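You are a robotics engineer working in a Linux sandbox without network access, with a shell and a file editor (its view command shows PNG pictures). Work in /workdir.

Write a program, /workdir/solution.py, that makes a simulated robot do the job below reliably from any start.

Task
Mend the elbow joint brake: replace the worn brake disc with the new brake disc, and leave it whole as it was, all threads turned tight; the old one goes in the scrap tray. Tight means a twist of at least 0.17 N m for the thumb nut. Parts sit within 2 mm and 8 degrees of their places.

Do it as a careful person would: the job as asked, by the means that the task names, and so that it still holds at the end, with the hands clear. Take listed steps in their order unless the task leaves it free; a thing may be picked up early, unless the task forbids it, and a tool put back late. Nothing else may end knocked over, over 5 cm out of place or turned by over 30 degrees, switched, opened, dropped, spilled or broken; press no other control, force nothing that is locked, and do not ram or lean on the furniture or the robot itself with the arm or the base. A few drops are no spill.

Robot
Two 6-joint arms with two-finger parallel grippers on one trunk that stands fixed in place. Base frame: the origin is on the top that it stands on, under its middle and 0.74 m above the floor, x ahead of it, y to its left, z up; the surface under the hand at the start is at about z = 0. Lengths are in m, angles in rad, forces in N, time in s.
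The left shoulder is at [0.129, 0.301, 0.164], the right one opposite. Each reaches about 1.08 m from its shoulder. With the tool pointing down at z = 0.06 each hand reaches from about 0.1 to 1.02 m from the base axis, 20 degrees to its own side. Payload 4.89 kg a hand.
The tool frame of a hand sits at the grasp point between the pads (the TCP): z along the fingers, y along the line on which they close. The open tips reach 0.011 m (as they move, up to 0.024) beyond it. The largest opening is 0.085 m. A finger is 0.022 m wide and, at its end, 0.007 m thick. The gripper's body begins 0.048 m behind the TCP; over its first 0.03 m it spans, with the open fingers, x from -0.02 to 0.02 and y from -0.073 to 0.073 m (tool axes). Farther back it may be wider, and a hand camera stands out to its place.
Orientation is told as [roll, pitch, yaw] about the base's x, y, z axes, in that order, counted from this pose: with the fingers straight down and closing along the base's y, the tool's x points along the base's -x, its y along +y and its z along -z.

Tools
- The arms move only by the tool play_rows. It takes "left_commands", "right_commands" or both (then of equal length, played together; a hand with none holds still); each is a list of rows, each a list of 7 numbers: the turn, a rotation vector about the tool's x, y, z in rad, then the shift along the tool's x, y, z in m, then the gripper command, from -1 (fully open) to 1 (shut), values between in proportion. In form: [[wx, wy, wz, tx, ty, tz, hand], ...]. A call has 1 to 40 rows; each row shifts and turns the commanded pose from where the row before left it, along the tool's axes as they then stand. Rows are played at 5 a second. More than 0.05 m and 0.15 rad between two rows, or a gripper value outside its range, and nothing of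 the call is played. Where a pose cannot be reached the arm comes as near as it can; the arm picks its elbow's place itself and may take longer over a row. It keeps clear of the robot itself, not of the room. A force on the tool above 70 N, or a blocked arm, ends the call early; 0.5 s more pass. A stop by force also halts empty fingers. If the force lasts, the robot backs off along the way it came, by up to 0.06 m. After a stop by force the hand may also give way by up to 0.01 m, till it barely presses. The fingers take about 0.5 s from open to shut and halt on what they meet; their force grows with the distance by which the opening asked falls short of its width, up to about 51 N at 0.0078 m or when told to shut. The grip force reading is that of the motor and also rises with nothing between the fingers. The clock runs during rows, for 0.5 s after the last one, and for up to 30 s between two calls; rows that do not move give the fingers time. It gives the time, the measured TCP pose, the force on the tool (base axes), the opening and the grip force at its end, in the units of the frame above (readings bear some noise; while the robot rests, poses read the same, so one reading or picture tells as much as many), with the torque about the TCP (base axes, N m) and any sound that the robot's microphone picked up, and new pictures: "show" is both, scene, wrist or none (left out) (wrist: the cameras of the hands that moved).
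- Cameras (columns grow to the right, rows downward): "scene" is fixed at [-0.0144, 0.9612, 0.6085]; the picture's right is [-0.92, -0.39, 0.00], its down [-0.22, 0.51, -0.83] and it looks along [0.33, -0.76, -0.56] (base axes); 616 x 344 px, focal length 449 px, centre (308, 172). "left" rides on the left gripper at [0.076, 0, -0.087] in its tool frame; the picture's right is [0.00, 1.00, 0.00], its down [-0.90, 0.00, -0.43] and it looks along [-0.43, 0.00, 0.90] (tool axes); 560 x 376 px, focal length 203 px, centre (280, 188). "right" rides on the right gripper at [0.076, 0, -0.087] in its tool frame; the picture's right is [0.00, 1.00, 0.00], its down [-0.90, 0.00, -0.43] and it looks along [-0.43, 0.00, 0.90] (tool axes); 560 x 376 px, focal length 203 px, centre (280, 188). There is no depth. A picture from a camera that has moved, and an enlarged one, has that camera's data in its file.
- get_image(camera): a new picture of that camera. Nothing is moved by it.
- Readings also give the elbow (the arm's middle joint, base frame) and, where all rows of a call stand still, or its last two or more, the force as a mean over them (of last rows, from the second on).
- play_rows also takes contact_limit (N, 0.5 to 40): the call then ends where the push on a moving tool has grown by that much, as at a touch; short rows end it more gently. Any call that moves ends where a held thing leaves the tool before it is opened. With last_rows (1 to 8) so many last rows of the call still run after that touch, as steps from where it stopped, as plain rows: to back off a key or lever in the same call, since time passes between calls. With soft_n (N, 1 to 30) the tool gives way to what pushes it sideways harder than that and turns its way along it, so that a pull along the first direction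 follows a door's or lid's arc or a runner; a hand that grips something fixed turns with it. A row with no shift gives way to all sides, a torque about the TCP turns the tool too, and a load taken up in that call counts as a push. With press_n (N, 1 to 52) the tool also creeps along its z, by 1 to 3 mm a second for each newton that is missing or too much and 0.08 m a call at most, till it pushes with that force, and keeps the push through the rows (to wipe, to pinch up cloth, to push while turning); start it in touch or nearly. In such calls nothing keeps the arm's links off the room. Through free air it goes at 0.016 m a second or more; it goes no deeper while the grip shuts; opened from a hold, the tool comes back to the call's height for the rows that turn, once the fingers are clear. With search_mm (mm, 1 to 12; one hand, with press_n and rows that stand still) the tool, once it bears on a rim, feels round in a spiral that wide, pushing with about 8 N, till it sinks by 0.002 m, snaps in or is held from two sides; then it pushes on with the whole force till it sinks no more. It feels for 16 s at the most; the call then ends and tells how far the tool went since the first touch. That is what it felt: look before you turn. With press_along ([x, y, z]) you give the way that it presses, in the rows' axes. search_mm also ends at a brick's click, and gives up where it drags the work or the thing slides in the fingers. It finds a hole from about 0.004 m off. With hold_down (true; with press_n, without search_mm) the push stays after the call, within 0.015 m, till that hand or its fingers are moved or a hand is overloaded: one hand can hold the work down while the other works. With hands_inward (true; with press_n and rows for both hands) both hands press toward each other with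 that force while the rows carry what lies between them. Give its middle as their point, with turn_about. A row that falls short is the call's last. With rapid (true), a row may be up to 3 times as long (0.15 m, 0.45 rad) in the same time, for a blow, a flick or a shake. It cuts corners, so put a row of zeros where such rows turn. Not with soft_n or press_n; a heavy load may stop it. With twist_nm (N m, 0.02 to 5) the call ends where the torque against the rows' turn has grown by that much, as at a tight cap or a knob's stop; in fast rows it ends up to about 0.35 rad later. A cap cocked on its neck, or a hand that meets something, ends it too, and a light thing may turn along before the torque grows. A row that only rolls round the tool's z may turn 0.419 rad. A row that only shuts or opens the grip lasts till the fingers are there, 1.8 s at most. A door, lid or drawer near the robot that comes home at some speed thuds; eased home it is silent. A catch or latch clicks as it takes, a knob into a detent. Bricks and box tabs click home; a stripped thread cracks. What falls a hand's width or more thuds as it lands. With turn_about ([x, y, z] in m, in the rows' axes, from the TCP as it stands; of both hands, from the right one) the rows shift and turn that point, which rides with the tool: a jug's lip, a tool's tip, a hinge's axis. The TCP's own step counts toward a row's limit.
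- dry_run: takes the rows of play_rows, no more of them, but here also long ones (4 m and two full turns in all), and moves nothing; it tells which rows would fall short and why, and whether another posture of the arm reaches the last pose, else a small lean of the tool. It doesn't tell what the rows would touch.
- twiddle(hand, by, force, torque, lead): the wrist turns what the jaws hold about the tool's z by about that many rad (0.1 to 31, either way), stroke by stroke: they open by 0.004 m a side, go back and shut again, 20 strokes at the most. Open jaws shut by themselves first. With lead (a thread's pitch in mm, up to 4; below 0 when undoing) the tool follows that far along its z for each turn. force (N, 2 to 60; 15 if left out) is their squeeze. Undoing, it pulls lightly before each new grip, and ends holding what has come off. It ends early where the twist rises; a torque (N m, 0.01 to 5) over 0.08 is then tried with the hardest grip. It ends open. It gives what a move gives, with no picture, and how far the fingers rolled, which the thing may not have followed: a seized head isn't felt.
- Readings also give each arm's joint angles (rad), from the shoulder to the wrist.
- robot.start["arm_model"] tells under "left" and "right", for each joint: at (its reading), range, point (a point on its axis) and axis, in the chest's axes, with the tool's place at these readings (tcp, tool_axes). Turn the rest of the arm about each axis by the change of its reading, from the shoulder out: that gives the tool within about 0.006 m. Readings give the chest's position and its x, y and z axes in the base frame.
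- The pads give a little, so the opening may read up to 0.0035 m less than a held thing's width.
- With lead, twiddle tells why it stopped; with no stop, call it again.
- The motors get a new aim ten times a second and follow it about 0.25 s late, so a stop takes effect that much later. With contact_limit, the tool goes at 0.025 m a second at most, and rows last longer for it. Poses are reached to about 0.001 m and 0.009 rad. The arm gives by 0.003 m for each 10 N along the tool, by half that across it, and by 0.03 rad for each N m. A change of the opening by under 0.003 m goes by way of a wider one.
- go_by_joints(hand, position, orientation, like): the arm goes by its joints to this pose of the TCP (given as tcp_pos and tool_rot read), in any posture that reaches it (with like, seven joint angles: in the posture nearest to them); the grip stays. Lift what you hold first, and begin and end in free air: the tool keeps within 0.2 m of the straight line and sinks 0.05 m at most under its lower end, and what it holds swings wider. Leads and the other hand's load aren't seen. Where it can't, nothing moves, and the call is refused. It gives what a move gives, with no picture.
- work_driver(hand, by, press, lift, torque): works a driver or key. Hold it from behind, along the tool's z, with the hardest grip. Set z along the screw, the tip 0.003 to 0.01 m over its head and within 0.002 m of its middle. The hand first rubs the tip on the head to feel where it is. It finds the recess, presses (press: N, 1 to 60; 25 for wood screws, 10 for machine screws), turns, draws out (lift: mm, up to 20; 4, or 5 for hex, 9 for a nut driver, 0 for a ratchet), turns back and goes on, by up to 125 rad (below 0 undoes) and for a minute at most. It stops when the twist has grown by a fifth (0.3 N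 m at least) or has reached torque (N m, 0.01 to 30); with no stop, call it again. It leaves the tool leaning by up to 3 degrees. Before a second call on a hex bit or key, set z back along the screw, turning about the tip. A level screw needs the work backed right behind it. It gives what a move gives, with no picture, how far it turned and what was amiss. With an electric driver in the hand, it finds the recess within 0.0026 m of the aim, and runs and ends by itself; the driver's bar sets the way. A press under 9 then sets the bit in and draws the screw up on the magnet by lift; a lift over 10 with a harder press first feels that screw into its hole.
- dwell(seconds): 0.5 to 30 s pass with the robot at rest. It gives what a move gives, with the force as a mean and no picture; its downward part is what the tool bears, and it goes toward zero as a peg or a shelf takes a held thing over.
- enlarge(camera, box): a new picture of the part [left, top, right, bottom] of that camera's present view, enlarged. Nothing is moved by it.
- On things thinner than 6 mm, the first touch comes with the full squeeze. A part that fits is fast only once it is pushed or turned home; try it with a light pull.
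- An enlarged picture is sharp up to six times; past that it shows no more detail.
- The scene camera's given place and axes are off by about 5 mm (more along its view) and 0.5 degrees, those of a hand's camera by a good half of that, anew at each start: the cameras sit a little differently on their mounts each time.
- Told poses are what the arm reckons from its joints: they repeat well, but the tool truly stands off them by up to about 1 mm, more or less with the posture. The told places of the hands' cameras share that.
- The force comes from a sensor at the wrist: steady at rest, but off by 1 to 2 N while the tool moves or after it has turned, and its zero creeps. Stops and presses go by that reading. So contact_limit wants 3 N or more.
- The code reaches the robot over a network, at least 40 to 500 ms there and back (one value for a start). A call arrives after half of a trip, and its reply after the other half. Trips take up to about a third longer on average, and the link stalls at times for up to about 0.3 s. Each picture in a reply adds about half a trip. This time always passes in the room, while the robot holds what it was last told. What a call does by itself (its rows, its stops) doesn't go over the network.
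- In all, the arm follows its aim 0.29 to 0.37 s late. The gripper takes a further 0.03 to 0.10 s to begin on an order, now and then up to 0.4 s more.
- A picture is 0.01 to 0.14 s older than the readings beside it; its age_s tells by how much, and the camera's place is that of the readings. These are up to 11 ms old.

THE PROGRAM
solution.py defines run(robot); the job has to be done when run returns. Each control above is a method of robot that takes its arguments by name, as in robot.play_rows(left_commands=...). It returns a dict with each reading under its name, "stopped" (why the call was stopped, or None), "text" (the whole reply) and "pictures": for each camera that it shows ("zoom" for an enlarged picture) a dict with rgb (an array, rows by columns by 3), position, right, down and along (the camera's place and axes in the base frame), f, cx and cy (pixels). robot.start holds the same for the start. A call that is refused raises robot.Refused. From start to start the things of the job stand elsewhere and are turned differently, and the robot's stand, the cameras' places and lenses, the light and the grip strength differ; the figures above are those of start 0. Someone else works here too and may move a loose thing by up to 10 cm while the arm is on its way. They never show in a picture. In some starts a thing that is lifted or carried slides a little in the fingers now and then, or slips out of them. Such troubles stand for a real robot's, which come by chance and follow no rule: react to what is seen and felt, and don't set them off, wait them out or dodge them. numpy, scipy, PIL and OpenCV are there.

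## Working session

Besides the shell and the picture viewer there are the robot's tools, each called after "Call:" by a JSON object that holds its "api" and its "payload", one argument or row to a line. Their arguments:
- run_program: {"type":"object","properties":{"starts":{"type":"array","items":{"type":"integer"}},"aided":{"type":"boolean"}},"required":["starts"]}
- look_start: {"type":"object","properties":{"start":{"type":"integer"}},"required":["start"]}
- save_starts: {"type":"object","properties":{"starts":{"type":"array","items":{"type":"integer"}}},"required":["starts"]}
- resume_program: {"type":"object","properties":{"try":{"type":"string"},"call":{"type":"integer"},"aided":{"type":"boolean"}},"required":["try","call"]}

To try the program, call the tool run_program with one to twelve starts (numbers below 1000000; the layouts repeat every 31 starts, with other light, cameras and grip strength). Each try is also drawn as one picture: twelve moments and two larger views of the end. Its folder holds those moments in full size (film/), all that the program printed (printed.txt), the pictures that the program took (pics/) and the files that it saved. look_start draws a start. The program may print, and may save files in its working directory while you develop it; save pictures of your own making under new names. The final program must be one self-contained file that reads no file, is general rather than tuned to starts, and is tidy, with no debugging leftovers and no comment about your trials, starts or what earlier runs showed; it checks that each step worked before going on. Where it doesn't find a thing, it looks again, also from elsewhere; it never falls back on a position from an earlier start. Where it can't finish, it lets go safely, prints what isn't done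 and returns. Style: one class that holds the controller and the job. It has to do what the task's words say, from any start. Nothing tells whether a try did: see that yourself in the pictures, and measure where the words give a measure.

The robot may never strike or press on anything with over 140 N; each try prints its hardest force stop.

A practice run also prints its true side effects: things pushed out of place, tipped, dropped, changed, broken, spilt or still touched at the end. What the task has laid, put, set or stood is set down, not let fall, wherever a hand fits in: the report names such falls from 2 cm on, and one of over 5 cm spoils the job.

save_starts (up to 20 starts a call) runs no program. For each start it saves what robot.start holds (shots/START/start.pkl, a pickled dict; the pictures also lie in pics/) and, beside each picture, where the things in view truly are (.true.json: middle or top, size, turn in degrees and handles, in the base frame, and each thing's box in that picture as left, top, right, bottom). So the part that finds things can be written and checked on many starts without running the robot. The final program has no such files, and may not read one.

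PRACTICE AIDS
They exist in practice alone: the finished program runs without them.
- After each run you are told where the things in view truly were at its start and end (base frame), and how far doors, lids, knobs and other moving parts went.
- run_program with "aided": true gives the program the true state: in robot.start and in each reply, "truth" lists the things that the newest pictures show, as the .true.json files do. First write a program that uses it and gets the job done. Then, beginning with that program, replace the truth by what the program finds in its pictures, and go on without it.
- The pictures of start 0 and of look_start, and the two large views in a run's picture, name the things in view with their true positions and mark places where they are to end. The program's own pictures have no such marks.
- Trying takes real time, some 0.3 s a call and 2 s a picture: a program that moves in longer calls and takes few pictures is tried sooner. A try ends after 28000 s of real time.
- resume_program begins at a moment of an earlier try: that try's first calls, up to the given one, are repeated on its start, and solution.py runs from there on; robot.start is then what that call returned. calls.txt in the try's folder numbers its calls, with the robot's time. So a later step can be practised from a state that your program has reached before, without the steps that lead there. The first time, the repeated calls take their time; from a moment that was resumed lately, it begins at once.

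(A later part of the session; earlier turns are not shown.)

```bash
cd /workdir && wc -l src/main.py && sed -n 1,420p src/main.py
```

```text
1276 src/main.py
"""Mend the elbow joint brake: swap the worn disc for the new one and close the joint again.

A pose is six numbers in the base frame: x, y, z, the lean as a rotation vector about x and y,
and the yaw. A part's pose is that of the middle of its foot. A hand's pose is that of its TCP,
without lean when the fingers point straight down; they close along its y, and its camera is on
its -x side. The right hand looks and works; the left one carries what is beyond its reach.
Lengths are in m, angles in rad.
"""
from itertools import product
from types import SimpleNamespace

import cv2
import numpy as np
from scipy.optimize import least_squares
from scipy.spatial.transform import Rotation


class BrakeRepair:
    """The controller of the two arms, their eyes, and the steps of the job."""

    class Mishap(Exception):
        """A step went wrong; it may be tried again."""

    X, Y, Z, LEAN_X, LEAN_Y, YAW = np.eye(6)
    TOOL_SIGNS = np.array([-1.0, 1.0, -1.0])    # hand axes to tool axes
    CAMERA_PLACE = np.array([-0.076, 0, 0.087])  # in hand axes
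    ROUND, SQUARE = 2, np.inf                   # shapes, as the norm that gives the radius
    HAND_SPHERES = ((0, 0.053, 0.035, 0.022), (0, -0.053, 0.035, 0.022), (-0.072, 0, 0.1, 0.026),
                    (0, 0, 0.1, 0.055), (0, 0, 0.19, 0.055))    # behind the fingers: middle, radius
    WRIST_OFFSET = 0.133                        # of the tool from the plane of its arm
    ROLL_RANGE = 2.9                            # of the wrist, to either side
    LEAN_RANGE = (-0.85, 1.18)                  # near the bench: camera down, camera up
    REACH = (0.21, 0.87)                        # from an arm's base, with the tool upright
    WIDE_OPEN = 0.085
    FINGER_EDGE = 0.011                         # beside the TCP
    BRAKE_HEIGHT = 0.098                        # of the joint without its cover
    STUD_RADIUS = 0.036                         # from the joint's axis
    THREAD_PITCH, THREAD_LENGTH = 0.001, 0.006
    TIGHT = 0.17                                # N m
    CELL, LAYER = 0.005, 0.02                   # of the map of the bench
    BENCH = (np.arange(-0.05, 0.75, CELL), np.arange(-0.3, 0.8, CELL))
    VIEWPOINTS = np.array([(0.30, 0.02, 0.32, 0, 0, 1.57), (0.38, 0.18, 0.30, 0, 0, 3.14),
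                           (0.27, 0.31, 0.27, 0, 0, 1.57), (0.17, 0.25, 0.32, 0, 0, 0.0),
                           (0.20, 0.30, 0.28, 0, 0, -1.2)])
    MORE_VIEWPOINTS = np.array([(0.42, 0.10, 0.36, 0, 0, 0.6), (0.24, 0.12, 0.36, 0, 0, 2.8),
                                (0.36, 0.26, 0.30, 0, 0, 2.2)])

    def __init__(self, robot):
        self.robot = robot
        self.readings = dict(robot.start)
        self.arms = {}
        for self.hand in ('right', 'left'):
            self.arms[self.hand] = self.describe_arm()
        self.camera_error = np.zeros(6)
        self.mat_colour = None
        self.held = None
        self.map = None
        self.joint = None
        self.mishap_poses = []
        self.describe_parts()

    # ---------------------------------------------------------------- what things look like

    def describe_arm(self):
        """Where the present arm stands, and how its camera sits on the hand."""
        start = self.robot.start
        picture, tool = start['pictures'][self.hand], self.told_tool()
        return SimpleNamespace(
            base=np.add(start['chest position'], start['arm_model'][self.hand]['point'][0]),
            side=1 if self.hand == 'left' else -1, aim=tool, opening=self.WIDE_OPEN,
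            picture=picture, offsets=[self.tool_in(picture) - tool],
            camera={axis: self.frame(tool).inv().apply(picture[axis])
                    for axis in ('right', 'down', 'along')})

    def describe_parts(self):
        """Sizes, looks and grips of the parts.

        solids: tubes as shape, shift to both sides along x, inner and outer radius, bottom, top.
        looks: for each way of lying, rings of colour as tone, inner and outer radius, height.
        edges: those seen from above. rims: the round edges, from whichever side.
        pinches: lines on which the pads can hold, as middle, length, the part's width there, and
        the opening for it; the fingers close along the middle's y, and the line runs along its z.
        grip: the TCP's height when the part is held upright. rights_from: the tilt from which it
        falls on its foot by itself.
        """
        def part(name, solids=(), pinches=((0,) * 4,), **features):
            hull = [self.circle(outer, height, 16, x)[0] for _, shift, _, outer, *heights in solids
                    for height in heights for x in {shift, -shift}]
            return SimpleNamespace(**{
                'name': name, 'pose': None, 'mounted': True, 'lost': False, 'fell': False, 'period': 0,
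                'solids': solids, 'hull': np.reshape(hull, (-1, 3)),
                'pinches': pinches, 'width': pinches[0][2], 'opening': pinches[0][3], **features})

        def rims(*circles):
            return np.hstack([self.circle(radius, height, 32) for radius, height in circles])

        def nut(name, side):
            return part(name, side=side, seat=0.0823, height=0.0145, radius=0.0115, grip=0.027,
                        rights_from=0.5,
                        pinches=((0.009 * self.Z, 0.011, 0.0228, 0.038),
                                 (0.007 * self.Z + np.pi / 2 * self.LEAN_X, 0.01, 0.015, 0.028)),
                        solids=((self.ROUND, 0, 0, 0.0109, 0.0037, 0.0145),
                                (self.ROUND, 0, 0, 0.0066, 0, 0.0145)),
                        looks=[(('brass', 0.004, 0.010, 0.0145), ('cool', 0.018, 0.024, 0.007))],
                        edges=np.hstack([self.circle(0.011, 0.0145, 48),
                                         self.circle(0.00413, 0.0145, 24)]),
                        rims=rims((0.0111, 0.0145), (0.011, 0.0037), (0.0066, 0), (0.004, 0.0148),
                                  (0.0033, 0)))

        def disc(name, tone, around, mounted):
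            return part(name, mounted=mounted, seat=0.0497, height=0.016, radius=0.028, grip=0.034,
                        period=np.pi / 3, rights_from=1.2,
                        pinches=((0.0116 * self.Z, 0.009, 0.0281, 0.046),
                                 (0.0036 * self.Z, 0.007, 0.056, 0.072)),
                        solids=((self.ROUND, 0, 0, 0.0279, 0, 0.0072), (self.ROUND, 0, 0, 0.0138, 0, 0.016)),
                        looks=[((tone, 0.017, 0.026, 0.007), ('cool', 0, 0.012, 0.016),
                                (around, 0.032, 0.040, 0.004))],
                        edges=np.hstack([self.circle(0.0279, 0.0072, 48),
                                         self.circle(0.0138, 0.016, 24),
                                         self.hexagon(0.01845, 0.016), self.hexagon(0.0164, 0.015)]),
                        rims=rims((0.0279, 0.0072), (0.0279, 0), (0.0138, 0.016), (0.0137, 0)))

        self.cover = part('cover', seat=0.044, height=0.078, radius=0.0525, grip=0.087, rights_from=0.5,
                          pinches=((0.075 * self.Z, 0.004, 0.0355, 0.06),
                                   (0.051 * self.Y + 0.01 * self.Z, 0.016, 0.0045, 0.024)),
                          solids=((self.ROUND, 0, 0.0493, 0.052, 0, 0.0596),
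                                  (self.ROUND, 0, 0, 0.0514, 0.0566, 0.0596),
                                  (self.ROUND, 0, 0, 0.0175, 0.0566, 0.0766)),
                          looks=[(('grey', 0, 0.046, 0.06), ('mat', 0.058, 0.068, 0.06))],
                          edges=np.hstack([self.circle(0.0514, 0.0596, 96),
                                           self.circle(0.018, 0.0766, 24)]),
                          rims=rims((0.0517, 0.0596), (0.0524, 0), (0.018, 0.0766), (0.0493, 0),
                                    (0.0492, 0.0566)))
        coil = np.hstack([self.circle(0.02505, 0.0238, 48), self.circle(0.01786, 0.0238, 36)])
        ears = np.hstack([self.circle(0.0038, 0.0232, 16, self.STUD_RADIUS),
                          self.line((0.032, 0.009), (0.042, 0.009), 0.0232),
                          self.line((0.032, -0.009), (0.042, -0.009), 0.0232),
                          self.line((0.046, -0.005), (0.046, 0.005), 0.0232)])
        self.magnet = part('magnet', seat=0.0582, height=0.024, radius=0.047, grip=0.027, period=np.pi,
                           rights_from=1.2, pinches=((0.012 * self.Z, 0.018, 0.0576, 0.078),),
                           solids=((self.ROUND, 0, 0.015, 0.029, 0, 0.0238),
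                                   (self.SQUARE, 0.037, 0, 0.009, 0.016, 0.0232)),
                           looks=[(('warm', 0.019, 0.024, 0.024), ('cool', 0, 0.015, 0.024),
                                   ('cool', 0.027, 0.032, 0.024)),
                                  (('dark', 0, 0.018, 0.024), ('light', 0.05, 0.06, 0.024))],
                           edges=np.hstack([coil, ears, ears * (-1, -1, 1)]),
                           rims=rims((0.02505, 0.0238), (0.01786, 0.0238), (0.029, 0.0234),
                                     (0.029, 0.0005), (0.015, 0.0005)))
        self.nuts = (nut('first thumb nut', 1), nut('second thumb nut', -1))
        self.worn_disc = disc('worn disc', 'dark', 'light', True)
        self.new_disc = disc('new disc', 'warm', 'cool', False)
        rim = np.hstack([self.line((-0.045, 0.05), (0.045, 0.05), 0.022, 16),
                         self.line((0.055, -0.04), (0.055, 0.04), 0.022, 16)])
        self.tray = part('scrap tray', mounted=False, height=0.022, floor=0.004, radius=0.07, period=np.pi,
                         solids=((self.SQUARE, 0, 0.048, 0.055, 0, 0.022),
                                 (self.SQUARE, 0, 0, 0.055, 0, 0.004)),
                         looks=[(('red', 0, 0.05, 0.012), ('cool', 0.08, 0.09, 0.012))],
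                         edges=np.hstack([rim, rim * (-1, -1, 1)]))
        self.housing = part('housing', seat=0, solids=(
            (self.SQUARE, 0, 0, 0.065, 0, 0.006), (self.ROUND, 0, 0, 0.0525, 0, 0.0497),
            (self.ROUND, 0, 0, 0.009, 0, 0.0645), (self.ROUND, self.STUD_RADIUS, 0, 0.004, 0, 0.091)))
        self.shaft = part('shaft', radius=0.02, height=0.065, period=np.pi / 3,
                          edges=np.hstack([self.hexagon(0.013, 0.0645), self.hexagon(0.016, 0.0626)]))
        on_stud = self.nuts[0].edges + (self.STUD_RADIUS, 0, self.nuts[0].seat)
        self.brake = part('brake', radius=0.055, height=0.09, period=np.pi,
                          edges=np.hstack([coil + (0, 0, self.magnet.seat), on_stud,
                                           on_stud * (-1, -1, 1)]))
        self.parts = (self.cover, *self.nuts, self.magnet, self.worn_disc, self.new_disc)

    @staticmethod
    def circle(radius, height, count, x=0.0):
        """Edges are points, each paired with one a little farther along."""
        angles = np.linspace(0, 2 * np.pi, count, endpoint=False) + [[0], [0.01]]
        return np.stack([x + radius * np.cos(angles), radius * np.sin(angles),
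                         np.full_like(angles, height)], axis=-1)

    @staticmethod
    def line(start, end, height, count=6):
        points = np.linspace((*start, height), (*end, height), count)
        return np.stack([points, points + 0.01 * (points[1] - points[0])])

    @classmethod
    def hexagon(cls, across_flats, height):
        flat = cls.line((across_flats / 2, -0.22 * across_flats),
                        (across_flats / 2, 0.22 * across_flats), height)
        return np.hstack([flat @ Rotation.from_euler('z', k * np.pi / 3).as_matrix()
                          for k in range(6)])

    # ---------------------------------------------------------------- geometry

    @staticmethod
    def wrap(angle, period=2 * np.pi):
        return (angle + period / 2) % period - period / 2

    @staticmethod
    def grid(*axes):
        """Every combination of the axes' values, as one column for each axis."""
        return [values.reshape(-1, 1) for values in np.meshgrid(*axes)]

    @staticmethod
    def frame(pose):
        return (Rotation.from_rotvec(pose[..., 3:] * (1, 1, 0))
                * Rotation.from_rotvec(pose[..., 3:] * (0, 0, 1)))

    @staticmethod
    def pose_of(position, frame):
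        _, _, z, w = np.moveaxis(frame.as_quat(), -1, 0)
        yaw = np.multiply.outer(2 * np.arctan2(z * np.copysign(1, w), abs(w)), (0, 0, 1))
        lean = (frame * Rotation.from_rotvec(-yaw)).as_rotvec() * (1, 1, 0)
        return np.concatenate(np.broadcast_arrays(position, lean + yaw), axis=-1)

    def compose(self, outer, *inners):
        for inner in inners:
            frame = self.frame(outer)
            outer = self.pose_of(outer[..., :3] + frame.apply(inner[..., :3]), frame * self.frame(inner))
        return outer

    def invert(self, pose):
        frame = self.frame(pose).inv()
        return self.pose_of(-frame.apply(pose[..., :3]), frame)

    def placed(self, points, poses):
        """The points of a thing at each of the poses."""
        return (np.einsum('nij,...mj->...nmi', self.frame(poses).as_matrix(), points)
                + poses[:, None, :3])

    def eyes(self, poses):
        """The camera's place at each of the hand poses."""
        return self.placed(self.CAMERA_PLACE[None], poses)[:, 0]

    def at_height(self, pose, height):
        return pose * (1 - self.Z) + height * self.Z

    @staticmethod
    def apart(one, other):
        return np.linalg.norm(one[..., :2] - other[..., :2], axis=-1)

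    @staticmethod
    def tilt(pose):
        return np.linalg.norm(pose[..., 3:5], axis=-1)

    def heights(self, points, pose):
        """The heights of the points of a thing at a pose."""
        return self.placed(points, pose[None])[0, :, 2]

    def outside(self, part, pose, points):
        """How far the points lie outside a part at a pose; below zero within it."""
        points = (points - pose[:3]) @ self.frame(pose).as_matrix()
        distances = []
        for shape, shift, inner, outer, bottom, top in part.solids:
            radius = np.linalg.norm(abs(points[..., :2]) - (shift, 0), shape, axis=-1)
            beside = np.maximum(radius - outer, inner - radius if inner else -1)
            above = np.maximum(points[..., 2] - top, bottom - points[..., 2])
            distances.append(np.where(np.minimum(beside, above) > 0, np.hypot(beside, above),
                                      np.maximum(beside, above)))
        return np.min(distances, axis=0)

    def polar(self, pose):
        """Distance and bearing from the arm's base, and the yaw at mid-range of the wrist."""
        x, y = np.moveaxis(pose[..., :2] - self.arm.base[:2], -1, 0)
        distance, bearing = np.hypot(x, y), np.arctan2(y, x)
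        offset = np.arcsin(np.minimum(self.WRIST_OFFSET / np.maximum(distance, 1e-6), 1))
        return distance, bearing, bearing + self.arm.side * offset

    def roll(self, pose):
        return self.wrap(pose[..., 5] - self.polar(pose)[2])

    def rolled(self, pose, roll, height):
        """The upright hand pose over a place, with the wrist so far from mid-range."""
        return np.array([*pose[:2], height, 0, 0, self.polar(pose)[2] + roll])

    def around_base(self, distance, bearing, height):
        place = self.arm.base[:2] + distance * np.array([np.cos(bearing), np.sin(bearing)])
        return self.rolled(place, 0, height)

    def in_reach(self, pose, hand, margin=0.0):
        distance = self.apart(pose, self.arms[hand].base)
        return (self.REACH[0] + margin <= distance) & (distance <= self.REACH[1] - margin)

    def finger_tip(self, opening):
        """How far the fingers reach beyond the TCP."""
        return 0.0237 - 0.013 * (opening / self.WIDE_OPEN) ** 2.7

    def spheres(self, poses, part):
        """Middles and radii of spheres that fill the hand at each pose, open and shut for a part."""
        openings = (part.width, part.opening) if part else (self.WIDE_OPEN,)
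        x, side, opening, up = self.grid((-0.0075, 0, 0.0075), (-1, 1), openings, (0.0035, 0.011, 0.022))
        fingers = np.hstack([x, side * (opening / 2 + 0.0035), up - self.finger_tip(openings[0]),
                             np.full_like(x, 0.0035)])
        spheres = np.vstack([fingers, self.HAND_SPHERES])
        return self.placed(spheres[:, :3], poses), spheres[:, 3]

    def wrist_joints(self, poses):
        """Places of the wrist's three joints at each hand pose, from the hand to the forearm."""
        up = self.frame(poses).apply((0, 0, 1))
        last = poses[:, :3] + 0.242 * up
        across = self.frame(np.outer(self.polar(last)[2], self.YAW)).apply((0, 1, 0))
        back = np.cross(up, across)
        middle = last + 0.1 * back / np.linalg.norm(back, axis=1, keepdims=True)
        return np.stack([last, middle, middle + self.arm.side * self.WRIST_OFFSET * across], axis=1)

    # ---------------------------------------------------------------- controller

    @property
    def arm(self):
        return self.arms[self.hand]

    def reading(self, name):
        return np.array(self.readings[f'{self.hand}_{name}'])

    def told_tool(self):
        return self.pose_of(self.reading('tcp_pos'),
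                            Rotation.from_euler('xyz', self.reading('tool_rot')))

    def tool_in(self, picture):
        """The hand's pose as the place of its camera tells it."""
        tool = self.told_tool()
        return np.r_[picture['position'] - self.frame(tool).apply(self.CAMERA_PLACE), tool[3:]]

    def tool(self):
        """The hand's pose, set right by its mean offset from where the pictures have it."""
        return self.told_tool() + np.mean(self.arm.offsets, axis=0)

    def call(self, control, **arguments):
        reply = getattr(self.robot, control)(**arguments)
        self.readings.update(reply)
        return reply

    def commands(self, steps):
        """Rows for steps, each a pose as seen from the one before."""
        steps = np.array(steps)
        rows = np.c_[self.frame(steps).as_rotvec() * self.TOOL_SIGNS, steps[:, :3] * self.TOOL_SIGNS,
                     np.full(len(steps), 1 - 2 * self.arm.opening / self.WIDE_OPEN)]
        return {f'{self.hand}_commands': rows.tolist()}

    def play(self, steps, **options):
        """Make the steps; tell whether the touch given in the options ended them."""
        for first in range(0, len(steps), 40):
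            batch = steps[first:first + 40]
            reply = self.call('play_rows', **self.commands(batch), **options)
            stop = reply['stopped'] or ('out of reach' if 'out of reach' in reply['text'] else '')
            self.arm.aim = self.tool() if stop else self.compose(self.arm.aim, *batch)
            if self.held and ('left the tool' in stop or self.reading('grip_width') < 0.6 * self.held.width):
                part, self.held = self.held, None
                part.pose, part.fell = self.compose(self.tool(), part.in_hand), True
                raise self.Mishap(f'the {part.name} slipped out of the fingers')
            if stop and 'contact_limit' in options:
                return True
            if stop:
                raise self.Mishap(f'the {self.hand} arm fell short of its pose: {stop}')
        return False

    def arc(self, start, goal, count):
        """Evenly spaced poses from the start to the goal, in an arc round the arm's base."""
        poses = np.linspace(*[(*self.polar(pose)[:2], *pose[2:5], self.roll(pose)) for pose in (start, goal)],
                            count + 1)
        poses[:, :2] = self.arm.base[:2] + poses[:, :1] * np.c_[np.cos(poses[:, 1]), np.sin(poses[:, 1])]
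        poses[:, 5] += self.polar(poses)[2]
        return poses

    def path(self, waypoints, pace=0.045, turn=0.145):
        """Steps through the waypoints, none longer than the pace."""
        path = []
        for start, goal in zip([self.arm.aim, *waypoints], waypoints):
            for count in range(1, 200):
                poses = self.arc(start, goal, count)
                steps = self.compose(self.invert(poses[:-1]), poses[1:])
                if (self.frame(steps).magnitude().max() <= turn
                        and np.linalg.norm(steps[:, :3], axis=1).max() <= pace):
                    break
            path += list(steps)
        return path

    def safe_height(self):
        """The least height at which the hand and its load pass over everything on the bench."""
        tops = [self.heights(part.hull, part.pose).max() for part in self.parts
                if part.pose is not None and part is not self.held]
        hanging = self.held.grip + 0.007 if self.held else self.finger_tip(0) + 0.012
        return max(self.BRAKE_HEIGHT, *tops, 0) + hanging

    def route(self, goal):
        """Waypoints from here to over the goal; a part that is being righted is kept low."""
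        safe = self.safe_height()
        low = max(self.arm.aim[2], goal[2]) if self.held and self.held.lost else safe
        routes = [[self.at_height(pose, max(pose[2], height)) for pose in (self.arm.aim, goal)]
                  for height in (*np.arange(low, safe, 0.015), *safe + np.arange(4) * 0.06)]
        return next((route for route in routes if self.is_clear(self.arc(*route, 30))), routes[-4])

    def travel(self, goal):
        """Go to the goal over the things on the bench, feeling the way down among them."""
        route = self.route(goal)
        self.play(self.path(route, 0.025 if self.held else 0.045))
        if goal[2] < route[-1][2] and self.feel_way(goal, 8):
            raise self.Mishap(f'the {self.hand} hand met something on its way down')

    def feel_way(self, goal, force):
        """Go slowly to the goal; tell whether a touch of this force came first."""
        return self.play(self.path([goal], 0.004), contact_limit=force)

    def can_reach(self, goal):
        """Whether the arm can go to the goal, and a little lower."""
        steps = self.path([*self.route(goal), goal - 0.012 * self.Z], 0.15, 0.6)
        return 'fall short' not in self.robot.dry_run(**self.commands(steps))['text']

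    def settle(self, goal):
        """Go to a goal close by, and make up for a pose that reads off."""
        for _ in range(3):
            self.play(self.path([goal], 0.01))
            error = self.compose(self.invert(self.arm.aim), self.tool())
            if np.hypot(*error[:2]) < 0.0008 and abs(error[2]) < 0.0012 and abs(error[3:]).max() < 0.011:
                return
            self.arm.aim = self.compose(self.arm.aim, 0.6 * error)

    def rise(self, distance, pace=0.015):
        self.play(self.path([self.arm.aim + distance * self.Z], pace))

    def back_off(self, distance):
        self.play(self.path([self.compose(self.arm.aim, distance * self.Z)], 0.015))

    def twist(self, angle, rise=0.0):
```

```bash
cd /workdir && sed -n 420,860p src/main.py
```

```text
    def twist(self, angle, rise=0.0):
        """Roll the tool anticlockwise as seen from above, rising evenly as it goes."""
        count = int(np.ceil(abs(angle) / 0.41))
        self.play([(angle * self.YAW + rise * self.Z) / count] * count)

    def set_fingers(self, opening):
        self.arm.opening = min(opening, self.WIDE_OPEN)
        self.play([np.zeros(6)])

    def use(self, hand):
        """Let this hand work; the other arm makes room first."""
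        if hand == self.hand:
            return
        self.withdraw()
        self.hand = hand
        if hand == 'left':
            self.play(self.path([self.around_base(0.28, 0.3, 0.38)]))

    def withdraw(self):
        """Take the working hand up and away from the work."""
        if self.hand == 'right':
            self.travel(self.around_base(0.48, 0.8, 0.35))
        else:
            distance, bearing, _ = self.polar(self.arm.aim)
            self.travel(self.around_base(max(distance, 0.28), bearing, 0.4))
            self.play(self.path([self.around_base(0.45, 2.55, 0.4)]))

    # ---------------------------------------------------------------- pictures

    def picture(self, pose=None, part=None, margin=0.008):
        """A picture of the hand's camera: all it sees, or enlarged round a part at a pose."""
        if part is None:
            picture = dict(self.call('get_image', camera=self.hand)['pictures'][self.hand])
        else:
            reply = self.call('enlarge', camera=self.hand, box=self.box(pose, part, margin))
            picture = dict(reply['pictures']['zoom'])
        self.arm.offsets.append(self.tool_in(picture) - self.told_tool())
        logs = np.log(cv2.GaussianBlur(picture['rgb'].astype(np.float32), (0, 0), 0.7) + 8)
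        if part is None:
            green = (2 * logs[..., 1] - logs[..., 0] - logs[..., 2] > 0.16) & (logs[..., 1] > 4)
            if green.mean() > 0.05 or self.mat_colour is None:
                self.mat_colour = np.median(logs[green] if green.any() else logs[0], axis=0)
        logs -= self.mat_colour
        red, blue = logs[..., 0] - logs[..., 1], logs[..., 2] - logs[..., 1]
        light, warmth = logs.mean(axis=-1), red - blue
        mat = (red + blue < 0.12) & (abs(warmth) < 0.15) & (light > -0.6)
        grey = ~mat & (abs(warmth) < 0.12) & (red < 0.25)
        dark = ~mat & (abs(warmth) < 0.25) & (light < -0.25)
        picture['tones'] = {'mat': mat, 'grey': grey & (light > -0.25), 'dark': dark,
                            'light': ~dark, 'warm': warmth > 0.22, 'cool': warmth < 0.22,
                            'brass': (warmth > 0.1) & (red < 0.45) & ~mat,
                            'red': (red > 0.28) & (blue > -0.13)}
        picture['colour'], picture['slopes'] = np.dstack([1.5 * red, 1.5 * blue, light]), {}
        return picture

    def box(self, pose, part, margin):
        """The part of the camera's view that holds a part at this pose."""
        tool = self.tool()
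        view = {**self.arm.picture, 'position': self.eyes(tool[None])[0],
                **{name: self.frame(tool).apply(axis) for name, axis in self.arm.camera.items()}}
        pixels = self.project(view, self.circle(part.radius + margin, part.height, 16)[0] + pose[:3])
        size = np.array(view['rgb'].shape[1::-1])
        half = np.clip((np.ptp(pixels, axis=0) / size).max(), 1 / 6, 1) * size / 2
        middle = np.clip((pixels.min(axis=0) + pixels.max(axis=0)) / 2, half, size - half)
        return [int(round(value)) for value in (*(middle - half), *(middle + half))]

    def project(self, picture, points, error=None):
        """Pixels of points in the base frame, allowing for the camera's error on its mount."""
        error = self.camera_error if error is None else error
        axes = np.array([picture['right'], picture['down'], picture['along']]).T
        seen = ((points - picture['position']) @ axes - error[:3]) \
            @ Rotation.from_rotvec(error[3:]).as_matrix()
        return (picture['f'] * seen[..., :2] / np.maximum(seen[..., 2:], 1e-3)
                + (picture['cx'] - 0.5, picture['cy'] - 0.5))

    @staticmethod
    def sample(image, pixels, border=cv2.BORDER_CONSTANT):
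        return cv2.remap(np.asarray(image, np.float32), np.clip(pixels, -9, 9999).astype(np.float32),
                         None, cv2.INTER_LINEAR, borderMode=border)

    def outline(self, picture, edges, poses, error=None):
        """Pixels of the edges at each of the poses, and the directions across them."""
        pixels, ahead = self.project(picture, self.placed(edges, poses), error)
        along = ahead - pixels
        along /= np.linalg.norm(along, axis=-1, keepdims=True) + 1e-12
        return pixels, along[..., ::-1] * (-1, 1)

    def snap(self, picture, edges, pose, reach):
        """The sharpest change of colour within so many pixels across each edge point."""
        (pixels,), (across,) = self.outline(picture, edges, pose[None])
        steps = np.arange(-reach - 1, reach + 1.1, 0.5)
        line = pixels[:, None] + steps[:, None] * across[:, None]
        along = across[:, None, ::-1] * (-1, 1)
        profile = np.mean([self.sample(picture['colour'], line + k * along, cv2.BORDER_REPLICATE)
                           for k in range(-2, 3)], axis=0)
        change = np.linalg.norm(profile[:, 2:] - profile[:, :-2], axis=-1)
        peak = np.clip(change.argmax(axis=1), 1, change.shape[1] - 2)
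        before, top, after = (change[np.arange(len(peak)), peak + k] for k in (-1, 0, 1))
        offset = steps[peak + 1] + np.clip((after - before) / (4 * (2 * top - before - after) + 1e-9),
                                           -0.5, 0.5)
        size = np.array(picture['rgb'].shape[1::-1])
        inside = ((pixels > 3) & (pixels < size - 4)).all(axis=1)
        found = inside & (top >= np.maximum(before, after)) & (top > 0.012)
        return SimpleNamespace(picture=picture, edges=edges, pixels=pixels + offset[:, None] * across,
                               across=across, found=found, close=found & (abs(offset) < 1.3))

    def misfit(self, snaps, pose, error=None):
        """How far the edges at this pose lie from where they were snapped to, in pixels."""
        return np.concatenate([
            ((self.outline(seen.picture, seen.edges, pose[None], error)[0][0] - seen.pixels)
             * seen.across).sum(axis=1)[seen.found] for seen in snaps])

    def sweep(self, sights, guess, freedoms):
        """Try a grid of poses on the sights, each a picture with the edges that it shows.

        A freedom is the largest change of the pose one way, and the steps to try on each side.
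        Gives the best contrast along the edges, its amounts of each way, and the grid's stride.
        """
        ways = np.array([way for way, _ in freedoms])
        grid = np.hstack(self.grid(*(np.arange(-steps, steps + 1) / max(steps, 1) for _, steps in freedoms)))
        contrasts = []
        for picture, edges in sights:
            distance = np.linalg.norm(guess[:3] + (0, 0, edges[..., 2].mean()) - picture['position'])
            stride = round(picture['f'] / distance
                           * max(np.linalg.norm(way[:3]) / steps for way, steps in freedoms if steps))
            if stride not in picture['slopes']:
                smooth = cv2.GaussianBlur(picture['colour'], (0, 0), max(0.4 * stride, 0.6))
                picture['slopes'][stride] = np.gradient(smooth, axis=(1, 0))
            pixels, across = self.outline(picture, edges, guess + grid @ ways)
            change = sum(self.sample(slope, pixels) * across[..., k, None]
                         for k, slope in enumerate(picture['slopes'][stride]))
            contrasts.append(np.sqrt(np.linalg.norm(change, axis=-1)))
        contrast = np.hstack(contrasts).mean(axis=1)
        return contrast.max(), grid[contrast.argmax()], stride

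    def fit(self, sights, guess, freedoms):
        """The pose at which the edges match the sights best, and the share of them that do."""
        ways = np.array([way for way, _ in freedoms])
        _, amounts, stride = self.sweep(sights, guess, freedoms)
        for reach in (max(stride, 3), max(stride / 2, 3), 3, 2):
            snaps = [self.snap(*sight, guess + amounts @ ways, reach) for sight in sights]
            amounts = least_squares(lambda trial: np.r_[self.misfit(snaps, guess + trial @ ways), trial],
                                    amounts, loss='cauchy', f_scale=reach / 4).x
        pose = guess + amounts @ ways
        return pose, np.concatenate([self.snap(*sight, pose, 4).close for sight in sights]).mean()

    def fit_upright(self, picture, part, guess, span=0.005):
        """Fit a part that stands at a known height within the span of the guess."""
        freedoms = [(span * self.X, 6), (span * self.Y, 6)]
        if part.period:
            freedoms.append((part.period / 2 * self.YAW, round(part.period / 0.14)))
        return self.fit([(picture, part.edges)], guess, freedoms)

    def in_sight(self, picture, part, edges, pose):
        """Those edges of a part at this pose that its own body does not hide."""
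        points = self.placed(edges[0], pose[None])[0]
        rays = picture['position'] - points
        rays *= part.radius / np.linalg.norm(rays, axis=1, keepdims=True)
        on_rays = points + np.linspace(0.04, 2, 50)[:, None, None] * rays
        return edges[:, self.outside(part, pose, on_rays).min(axis=0) > -0.0004]

    def fit_any_way(self, pictures, part, place):
        """Fit a part that may lie tilted or upside down near a place, from several sides."""
        def sights(middle, attitude):
            pose = self.compose(middle, attitude)
            return [(picture, self.placed(self.in_sight(picture, part, part.rims, pose), attitude[None])[:, 0])
                    for picture in pictures]

        def rough(tilt, heading):
            attitude = self.compose(tilt * (np.cos(heading) * self.LEAN_X + np.sin(heading) * self.LEAN_Y),
                                    -part.height / 2 * self.Z)
            middle = self.at_height(place, max(place[2] + part.height / 2, -self.heights(part.rims[0], attitude).min()))
            contrast, amounts, _ = self.sweep(sights(middle, attitude), middle, list(zip(shifts, (3, 3, 4))))
            return contrast, middle + amounts @ shifts, attitude

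        shifts = (0.002 + 0.25 * part.radius) * np.array([self.X, self.Y, 1.5 * self.Z])
        fine = [*((shift / 4, 2) for shift in shifts), (0.12 * self.LEAN_X, 1), (0.12 * self.LEAN_Y, 1)]
        fits = []
        for tilt in np.linspace(0, np.pi, 13):
            headings = np.linspace(0, 2 * np.pi, max(round(24 * np.sin(tilt)), 1), endpoint=False)
            trials = sorted((rough(tilt, heading) for heading in headings), key=lambda trial: -trial[0])
            for _, middle, attitude in trials[:2]:
                middle, share = self.fit(sights(middle, attitude), middle, fine)
                pose = self.compose(middle, attitude)
                fits.append((pose, share * (self.heights(part.rims[0], pose).min() > -0.0025)))
        pose, share = max(fits, key=lambda fit: fit[1])
        if part.period:
            spins = pose + np.outer(np.arange(0, part.period, 0.05), self.YAW)
            pose = max(spins, key=lambda spin: self.sweep(
                [(picture, self.in_sight(picture, part, part.edges, spin)) for picture in pictures],
                spin, [(0.001 * self.Z, 1)])[0])
        return pose, share

    def candidates(self, part, pictures, middle, span, floors):
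        """Places near the middle where the part's colour rings show, each with how well they do."""
        step = 0.002
        axis = np.arange(-span, span, step)
        x, y = np.meshgrid(middle[0] + axis, middle[1] + axis)

        def match(picture, floor, tone, inner, outer, height):
            offsets = step * np.arange(-round(outer / step), round(outer / step) + 1)
            radii = np.hypot(*np.meshgrid(offsets, offsets))
            ring = np.float32((radii >= inner) & (radii <= outer))
            pixels = self.project(picture, np.dstack([x, y, np.full_like(x, floor + height)]))
            return cv2.filter2D(self.sample(picture['tones'][tone], pixels), -1, ring / ring.sum(),
                                borderType=cv2.BORDER_CONSTANT)

        scores = np.array([[np.mean([np.prod([match(picture, floor, *ring) for ring in look], axis=0)
                                     for picture in pictures], axis=0) for floor in floors]
                           for look in (part.looks if part.lost else part.looks[:1])]).max(axis=0)
        scores = np.array([cv2.GaussianBlur(score, (0, 0), 0.05 * part.radius / step) for score in scores])
        if self.map is not None:
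            points = np.dstack([x, y, np.full_like(x, 0.05)])
            scores *= (self.gap_on_map(points) > 0) / (1 + (self.apart(points, middle) / span) ** 2)
        places = []
        while len(places) < 4 and scores.max() > 0.1:
            level, *cell = np.unravel_index(scores.argmax(), scores.shape)
            place = np.array([x[tuple(cell)], y[tuple(cell)], floors[level], 0, 0, 0])
            places.append((place, scores.max()))
            scores[:, np.hypot(x - place[0], y - place[1]) < 1.5 * part.radius] = 0
        return places

    def calibrate(self, part, pictures, guess):
        """Find a fixed part's pose and the camera's error together, from several sides."""
        poses = [self.fit_upright(picture, part, guess, 0.008)[0] for picture in pictures]
        free = self.X + self.Y + self.YAW * bool(part.period)
        yaws = poses[0][5] + self.wrap(np.array(poses)[:, 5] - poses[0][5], part.period or 1)
        pose = np.median(poses, axis=0) * (1 - self.YAW) + np.median(yaws) * self.YAW
        poses = [own * (1 - self.YAW) + pose * self.YAW for own in poses]
        error_before = self.camera_error
        for reach, softness in ((7, 3), (4, 1.5), (4, 1), (4, 0.7)):
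            snaps = [self.snap(picture, part.edges, own, reach) for picture, own in zip(pictures, poses)]
            result = least_squares(
                lambda trial: np.r_[self.misfit(snaps, pose + trial[6:] * free, trial[:6]), trial[6:],
                                    np.tile(trial[:6] / np.repeat((0.003, 0.008), 3), 9)],
                np.r_[self.camera_error, np.zeros(6)], loss='cauchy', f_scale=softness, x_scale=0.001).x
            self.camera_error, pose = result[:6], pose + result[6:] * free
            poses = [pose] * len(pictures)
        if np.mean([seen.close for seen in snaps]) < 0.35:
            self.camera_error = error_before
            raise self.Mishap(f'the pictures of the {part.name} do not agree')
        return pose

    # ---------------------------------------------------------------- the bench

    def look_from(self, viewpoints, *close_up):
        """Pictures from those of the viewpoints that the arm can reach."""
        pictures, self.arm.opening = [], self.WIDE_OPEN
        for viewpoint in viewpoints:
            if self.can_reach(viewpoint):
                self.travel(viewpoint)
                pictures.append(self.picture(*close_up))
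        return pictures

    def views_of(self, pose):
        """Up to three viewpoints, well apart, from which the camera has a close look at a place."""
        ahead, aside, up, roll = self.grid((0, 0.06, 0.12), np.arange(-4, 5) * 0.06, (0, 0.09),
                                           np.arange(-5, 6) * 0.525)
        over = self.rolled(pose, 0, max(0.17, self.safe_height()))
        views = self.compose(over + roll * self.YAW, ahead * self.X + aside * self.Y + up * self.Z)
        eyes, other_base = self.eyes(views), self.arms['left'].base
        usable = (self.in_reach(views, 'right', 0.5 * (views[:, 2] - 0.14))
                  & (abs(self.roll(views)) < self.ROLL_RANGE) & (self.room(views) > 0.01)
                  & (np.minimum(self.apart(views, other_base), self.apart(eyes, other_base)) > 0.18))
        chosen = []
        for k in np.argsort((ahead + abs(aside) + up + 0.002 * abs(roll))[:, 0]):
            if len(chosen) < 3 and usable[k]:
                reachable = self.can_reach(views[k])
                usable &= np.linalg.norm(eyes - eyes[k], axis=1) > (0.1 if reachable else 0.04)
                chosen += [views[k]] * reachable
        return chosen

    def survey(self):
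        """Find the joint, the new disc and the tray, and map what stands on the bench."""
        self.use('right')
        pictures, wanted = [], (self.cover, self.new_disc, self.tray)
        for viewpoints in (self.VIEWPOINTS, self.MORE_VIEWPOINTS):
            pictures += self.look_from(viewpoints)
            for part in wanted:
                part.pose = self.pick_out(part, pictures)
            if all(part.pose is not None for part in wanted):
                return self.draw_map(pictures)
        raise self.Mishap('not found: ' + ', '.join(part.name for part in wanted if part.pose is None))

    def pick_out(self, part, pictures):
        """The candidate whose edges match best over all the pictures."""
        best, best_share = None, 0.4
        for place, _ in self.candidates(part, pictures, self.VIEWPOINTS.mean(axis=0), 0.55,
                                        [part.seat if part.mounted else 0]):
            fits = sorted((self.fit_upright(picture, part, place, 0.008) for picture in pictures),
                          key=lambda fit: -fit[1])
            share = np.mean([share for _, share in fits[:3]])
            if share > best_share:
                best, best_share = fits[0][0], share
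        return best

    def draw_map(self, pictures):
        """For each layer, the distance from every cell to the nearest unknown thing that high.

        Space is empty wherever a picture shows the mat through it.
        """
        cells = np.dstack(np.meshgrid(*self.BENCH, indexing='ij'))
        seen = np.ones(cells.shape[:2], bool)
        for part, margin in ((self.new_disc, 0.015), (self.tray, 0.015), (self.cover, 0.05)):
            seen &= self.apart(cells, part.pose) > part.radius + margin
        bases = np.min([self.apart(cells, arm.base) for arm in self.arms.values()], axis=0) < 0.09
        mats = [cv2.erode(np.uint8(picture['tones']['mat']), np.ones((3, 3))) for picture in pictures]
        layers = []
        for height in np.arange(0, 0.2, self.LAYER):
            points = np.dstack([cells, np.full(seen.shape, height)])
            for picture, mat in zip(pictures, mats):
                seen &= self.sample(mat, self.project(picture, points)) < 0.9
            solid = cv2.morphologyEx(np.uint8(seen | bases), cv2.MORPH_OPEN, np.ones((3, 3)))
            solid[[0, -1]] = solid[:, [0, -1]] = 1
            layers.append(self.CELL * cv2.distanceTransform(1 - solid, cv2.DIST_L2, 5))
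        self.map = np.array(layers)

    def gap_on_map(self, points):
        """Level distance from the points to the fixed things that reach up to them."""
        layer = np.clip(points[..., 2] / self.LAYER, 0, len(self.map) - 1).astype(int)
        cells = [np.clip(np.round((points[..., k] - axis[0]) / self.CELL), 0, len(axis) - 1).astype(int)
                 for k, axis in enumerate(self.BENCH)]
        return self.map[layer, cells[0], cells[1]]

    def gap(self, points, radii, part):
        """How far spheres round the points keep from everything on the bench but this part."""
        gaps = [self.outside(other, other.pose, points) for other in (*self.parts, self.tray, self.housing)
                if other is not part and other.pose is not None]
        return np.min([self.gap_on_map(points - np.multiply.outer(radii, (0, 0, 0.5))), *gaps], axis=0) - radii

    def room(self, poses, part=None):
        """The least gap round the hand at each pose, and round the wrist where the hand leans far."""
        joints = self.wrist_joints(poses)
        wrist = np.minimum(self.gap(joints, 0.06, None), joints[..., 2] - 0.06).min(axis=1)
        return np.minimum(self.gap(*self.spheres(poses, part), part).min(axis=1),
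                          np.where(self.tilt(poses) > 0.5, wrist, np.inf))

    def is_clear(self, poses):
        """Whether the hand and its load keep off the bench and the things on it at all the poses."""
        if self.map is None:
            return True
        points, radii = self.spheres(poses, self.held)
        gaps = [self.room(poses, self.held), points[..., 2] - radii]
        if self.held:
            load = self.placed(self.held.hull, self.compose(poses, self.held.in_hand))
            gaps += [self.gap(load, 0, self.held), load[..., 2]]
        return min(gap.min() for gap in gaps) > 0.006

    def choose(self, poses, part, cost=0.0):
        """The hand pose with enough room and the least cost that the arm can reach, if any."""
        def like(pose):
            turns = (self.frame(pose).inv() * self.frame(poses)).magnitude()
            return (self.apart(poses, pose) < 0.04) & (turns < 0.35)

        if not len(poses):
            return None
        roll, room = abs(self.roll(poses)), self.room(poses, part)
        cost = (cost + 0.01 * roll + 5 * np.maximum(0.025 - room, 0) + 200 * np.maximum(0.0035 - room, 0)
                + 0.3 * sum(like(failed) for failed in self.mishap_poses))
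        stretch = np.linalg.norm(self.wrist_joints(poses)[:, 2] - self.arm.base, axis=1)
        usable = (roll < self.ROLL_RANGE) & (stretch < 0.815) & ((room > -0.004) | (not part.lost))
        for _ in range(24):
            if usable.any():
                best = poses[np.where(usable, cost, np.inf).argmin()]
                if self.can_reach(best):
                    return best
                usable &= ~like(best)
        return None

    def is_other(self, place, part):
        """Whether a part that could be taken for this one is known to stand at the place."""
        return part is not self.tray and any(
            self.apart(place, other.pose) < 0.01 and abs(place[2] - other.pose[2]) < 0.02
            for other in self.parts if other is not part and (other in self.nuts or not other.mounted))

    def find(self, part):
        """Look for a loose part: first standing near its last place, then lying anywhere."""
        self.use('right')
        part.lost = part.lost or not self.find_standing(part, self.views_of(part.pose), 0.18)
        if part.lost and not (self.find_standing(part, [*self.VIEWPOINTS, *self.MORE_VIEWPOINTS], 0.5)
                              if part is self.tray else self.find_lying(part)):
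            raise self.Mishap(f'the {part.name} is not to be seen')
        part.lost = part.mounted or self.tilt(part.pose) > 0

    def find_standing(self, part, viewpoints, span):
        for viewpoint in viewpoints:
            pictures = self.look_from([viewpoint])
            places = self.candidates(part, pictures, part.pose, span, [part.pose[2]]) if pictures else []
            for place, _ in places[:3]:
                if not self.is_other(place, part):
                    pose, share = self.fit_upright(self.picture(place, part), part,
                                                   place + part.pose[5] * self.YAW)
                    if share > 0.5:
                        part.pose = pose
                        return True
        return False

    def find_lying(self, part):
        tried = []
        for viewpoints in (self.views_of(part.pose), self.VIEWPOINTS, self.MORE_VIEWPOINTS):
            pictures = self.look_from(viewpoints)
            if not pictures:
                continue
            places = (self.candidates(part, pictures, part.pose, 0.5, [0])
                      + self.candidates(part, pictures, self.joint, 0.09, np.arange(0.02, 0.1, 0.01)))
            for place, _ in sorted(places, key=lambda entry: -entry[1])[:4]:
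                if self.is_other(place, part) or any(self.apart(place, old) < 0.006 for old in tried):
                    continue
                tried.append(place)
                close_ups = self.look_from(self.views_of(place), place, part, 0.025)
                if not close_ups:
                    continue
                floors = np.arange(max(place[2] - 0.03, -0.004), place[2] + 0.03, 0.003)
                for closer, _ in self.candidates(part, close_ups, place, part.radius + 0.04, floors)[:1]:
                    pose, share = self.fit_any_way(close_ups, part, closer)
                    if share > 0.42 and not self.is_other(pose, part):
                        lowest = self.heights(part.hull, pose).min()
                        part.pose = pose - min(lowest, 0) * self.Z
                        if self.tilt(pose) < 0.08 and lowest < 0.002:
                            part.pose = pose * (self.X + self.Y + self.YAW)
                        return True
        return False

    def inspect(self, part, guess):
        """A close look at a part that should stand at the guess."""
        pose, share = self.fit_upright(self.picture(guess, part), part, guess, 0.004)
        if share < 0.45:
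            raise self.Mishap(f'the {part.name} is not where it was expected')
        return pose

    # ---------------------------------------------------------------- handling

    def seat_of(self, part):
        """The pose of a part on the joint."""
        pose = self.at_height(self.joint, part.seat)
        if part in self.nuts:
            return self.compose(pose, part.side * self.STUD_RADIUS * self.X)
        return pose

    def upright_grips(self, part):
        """Hand poses straight over a part that stands upright, and a cost for each."""
```

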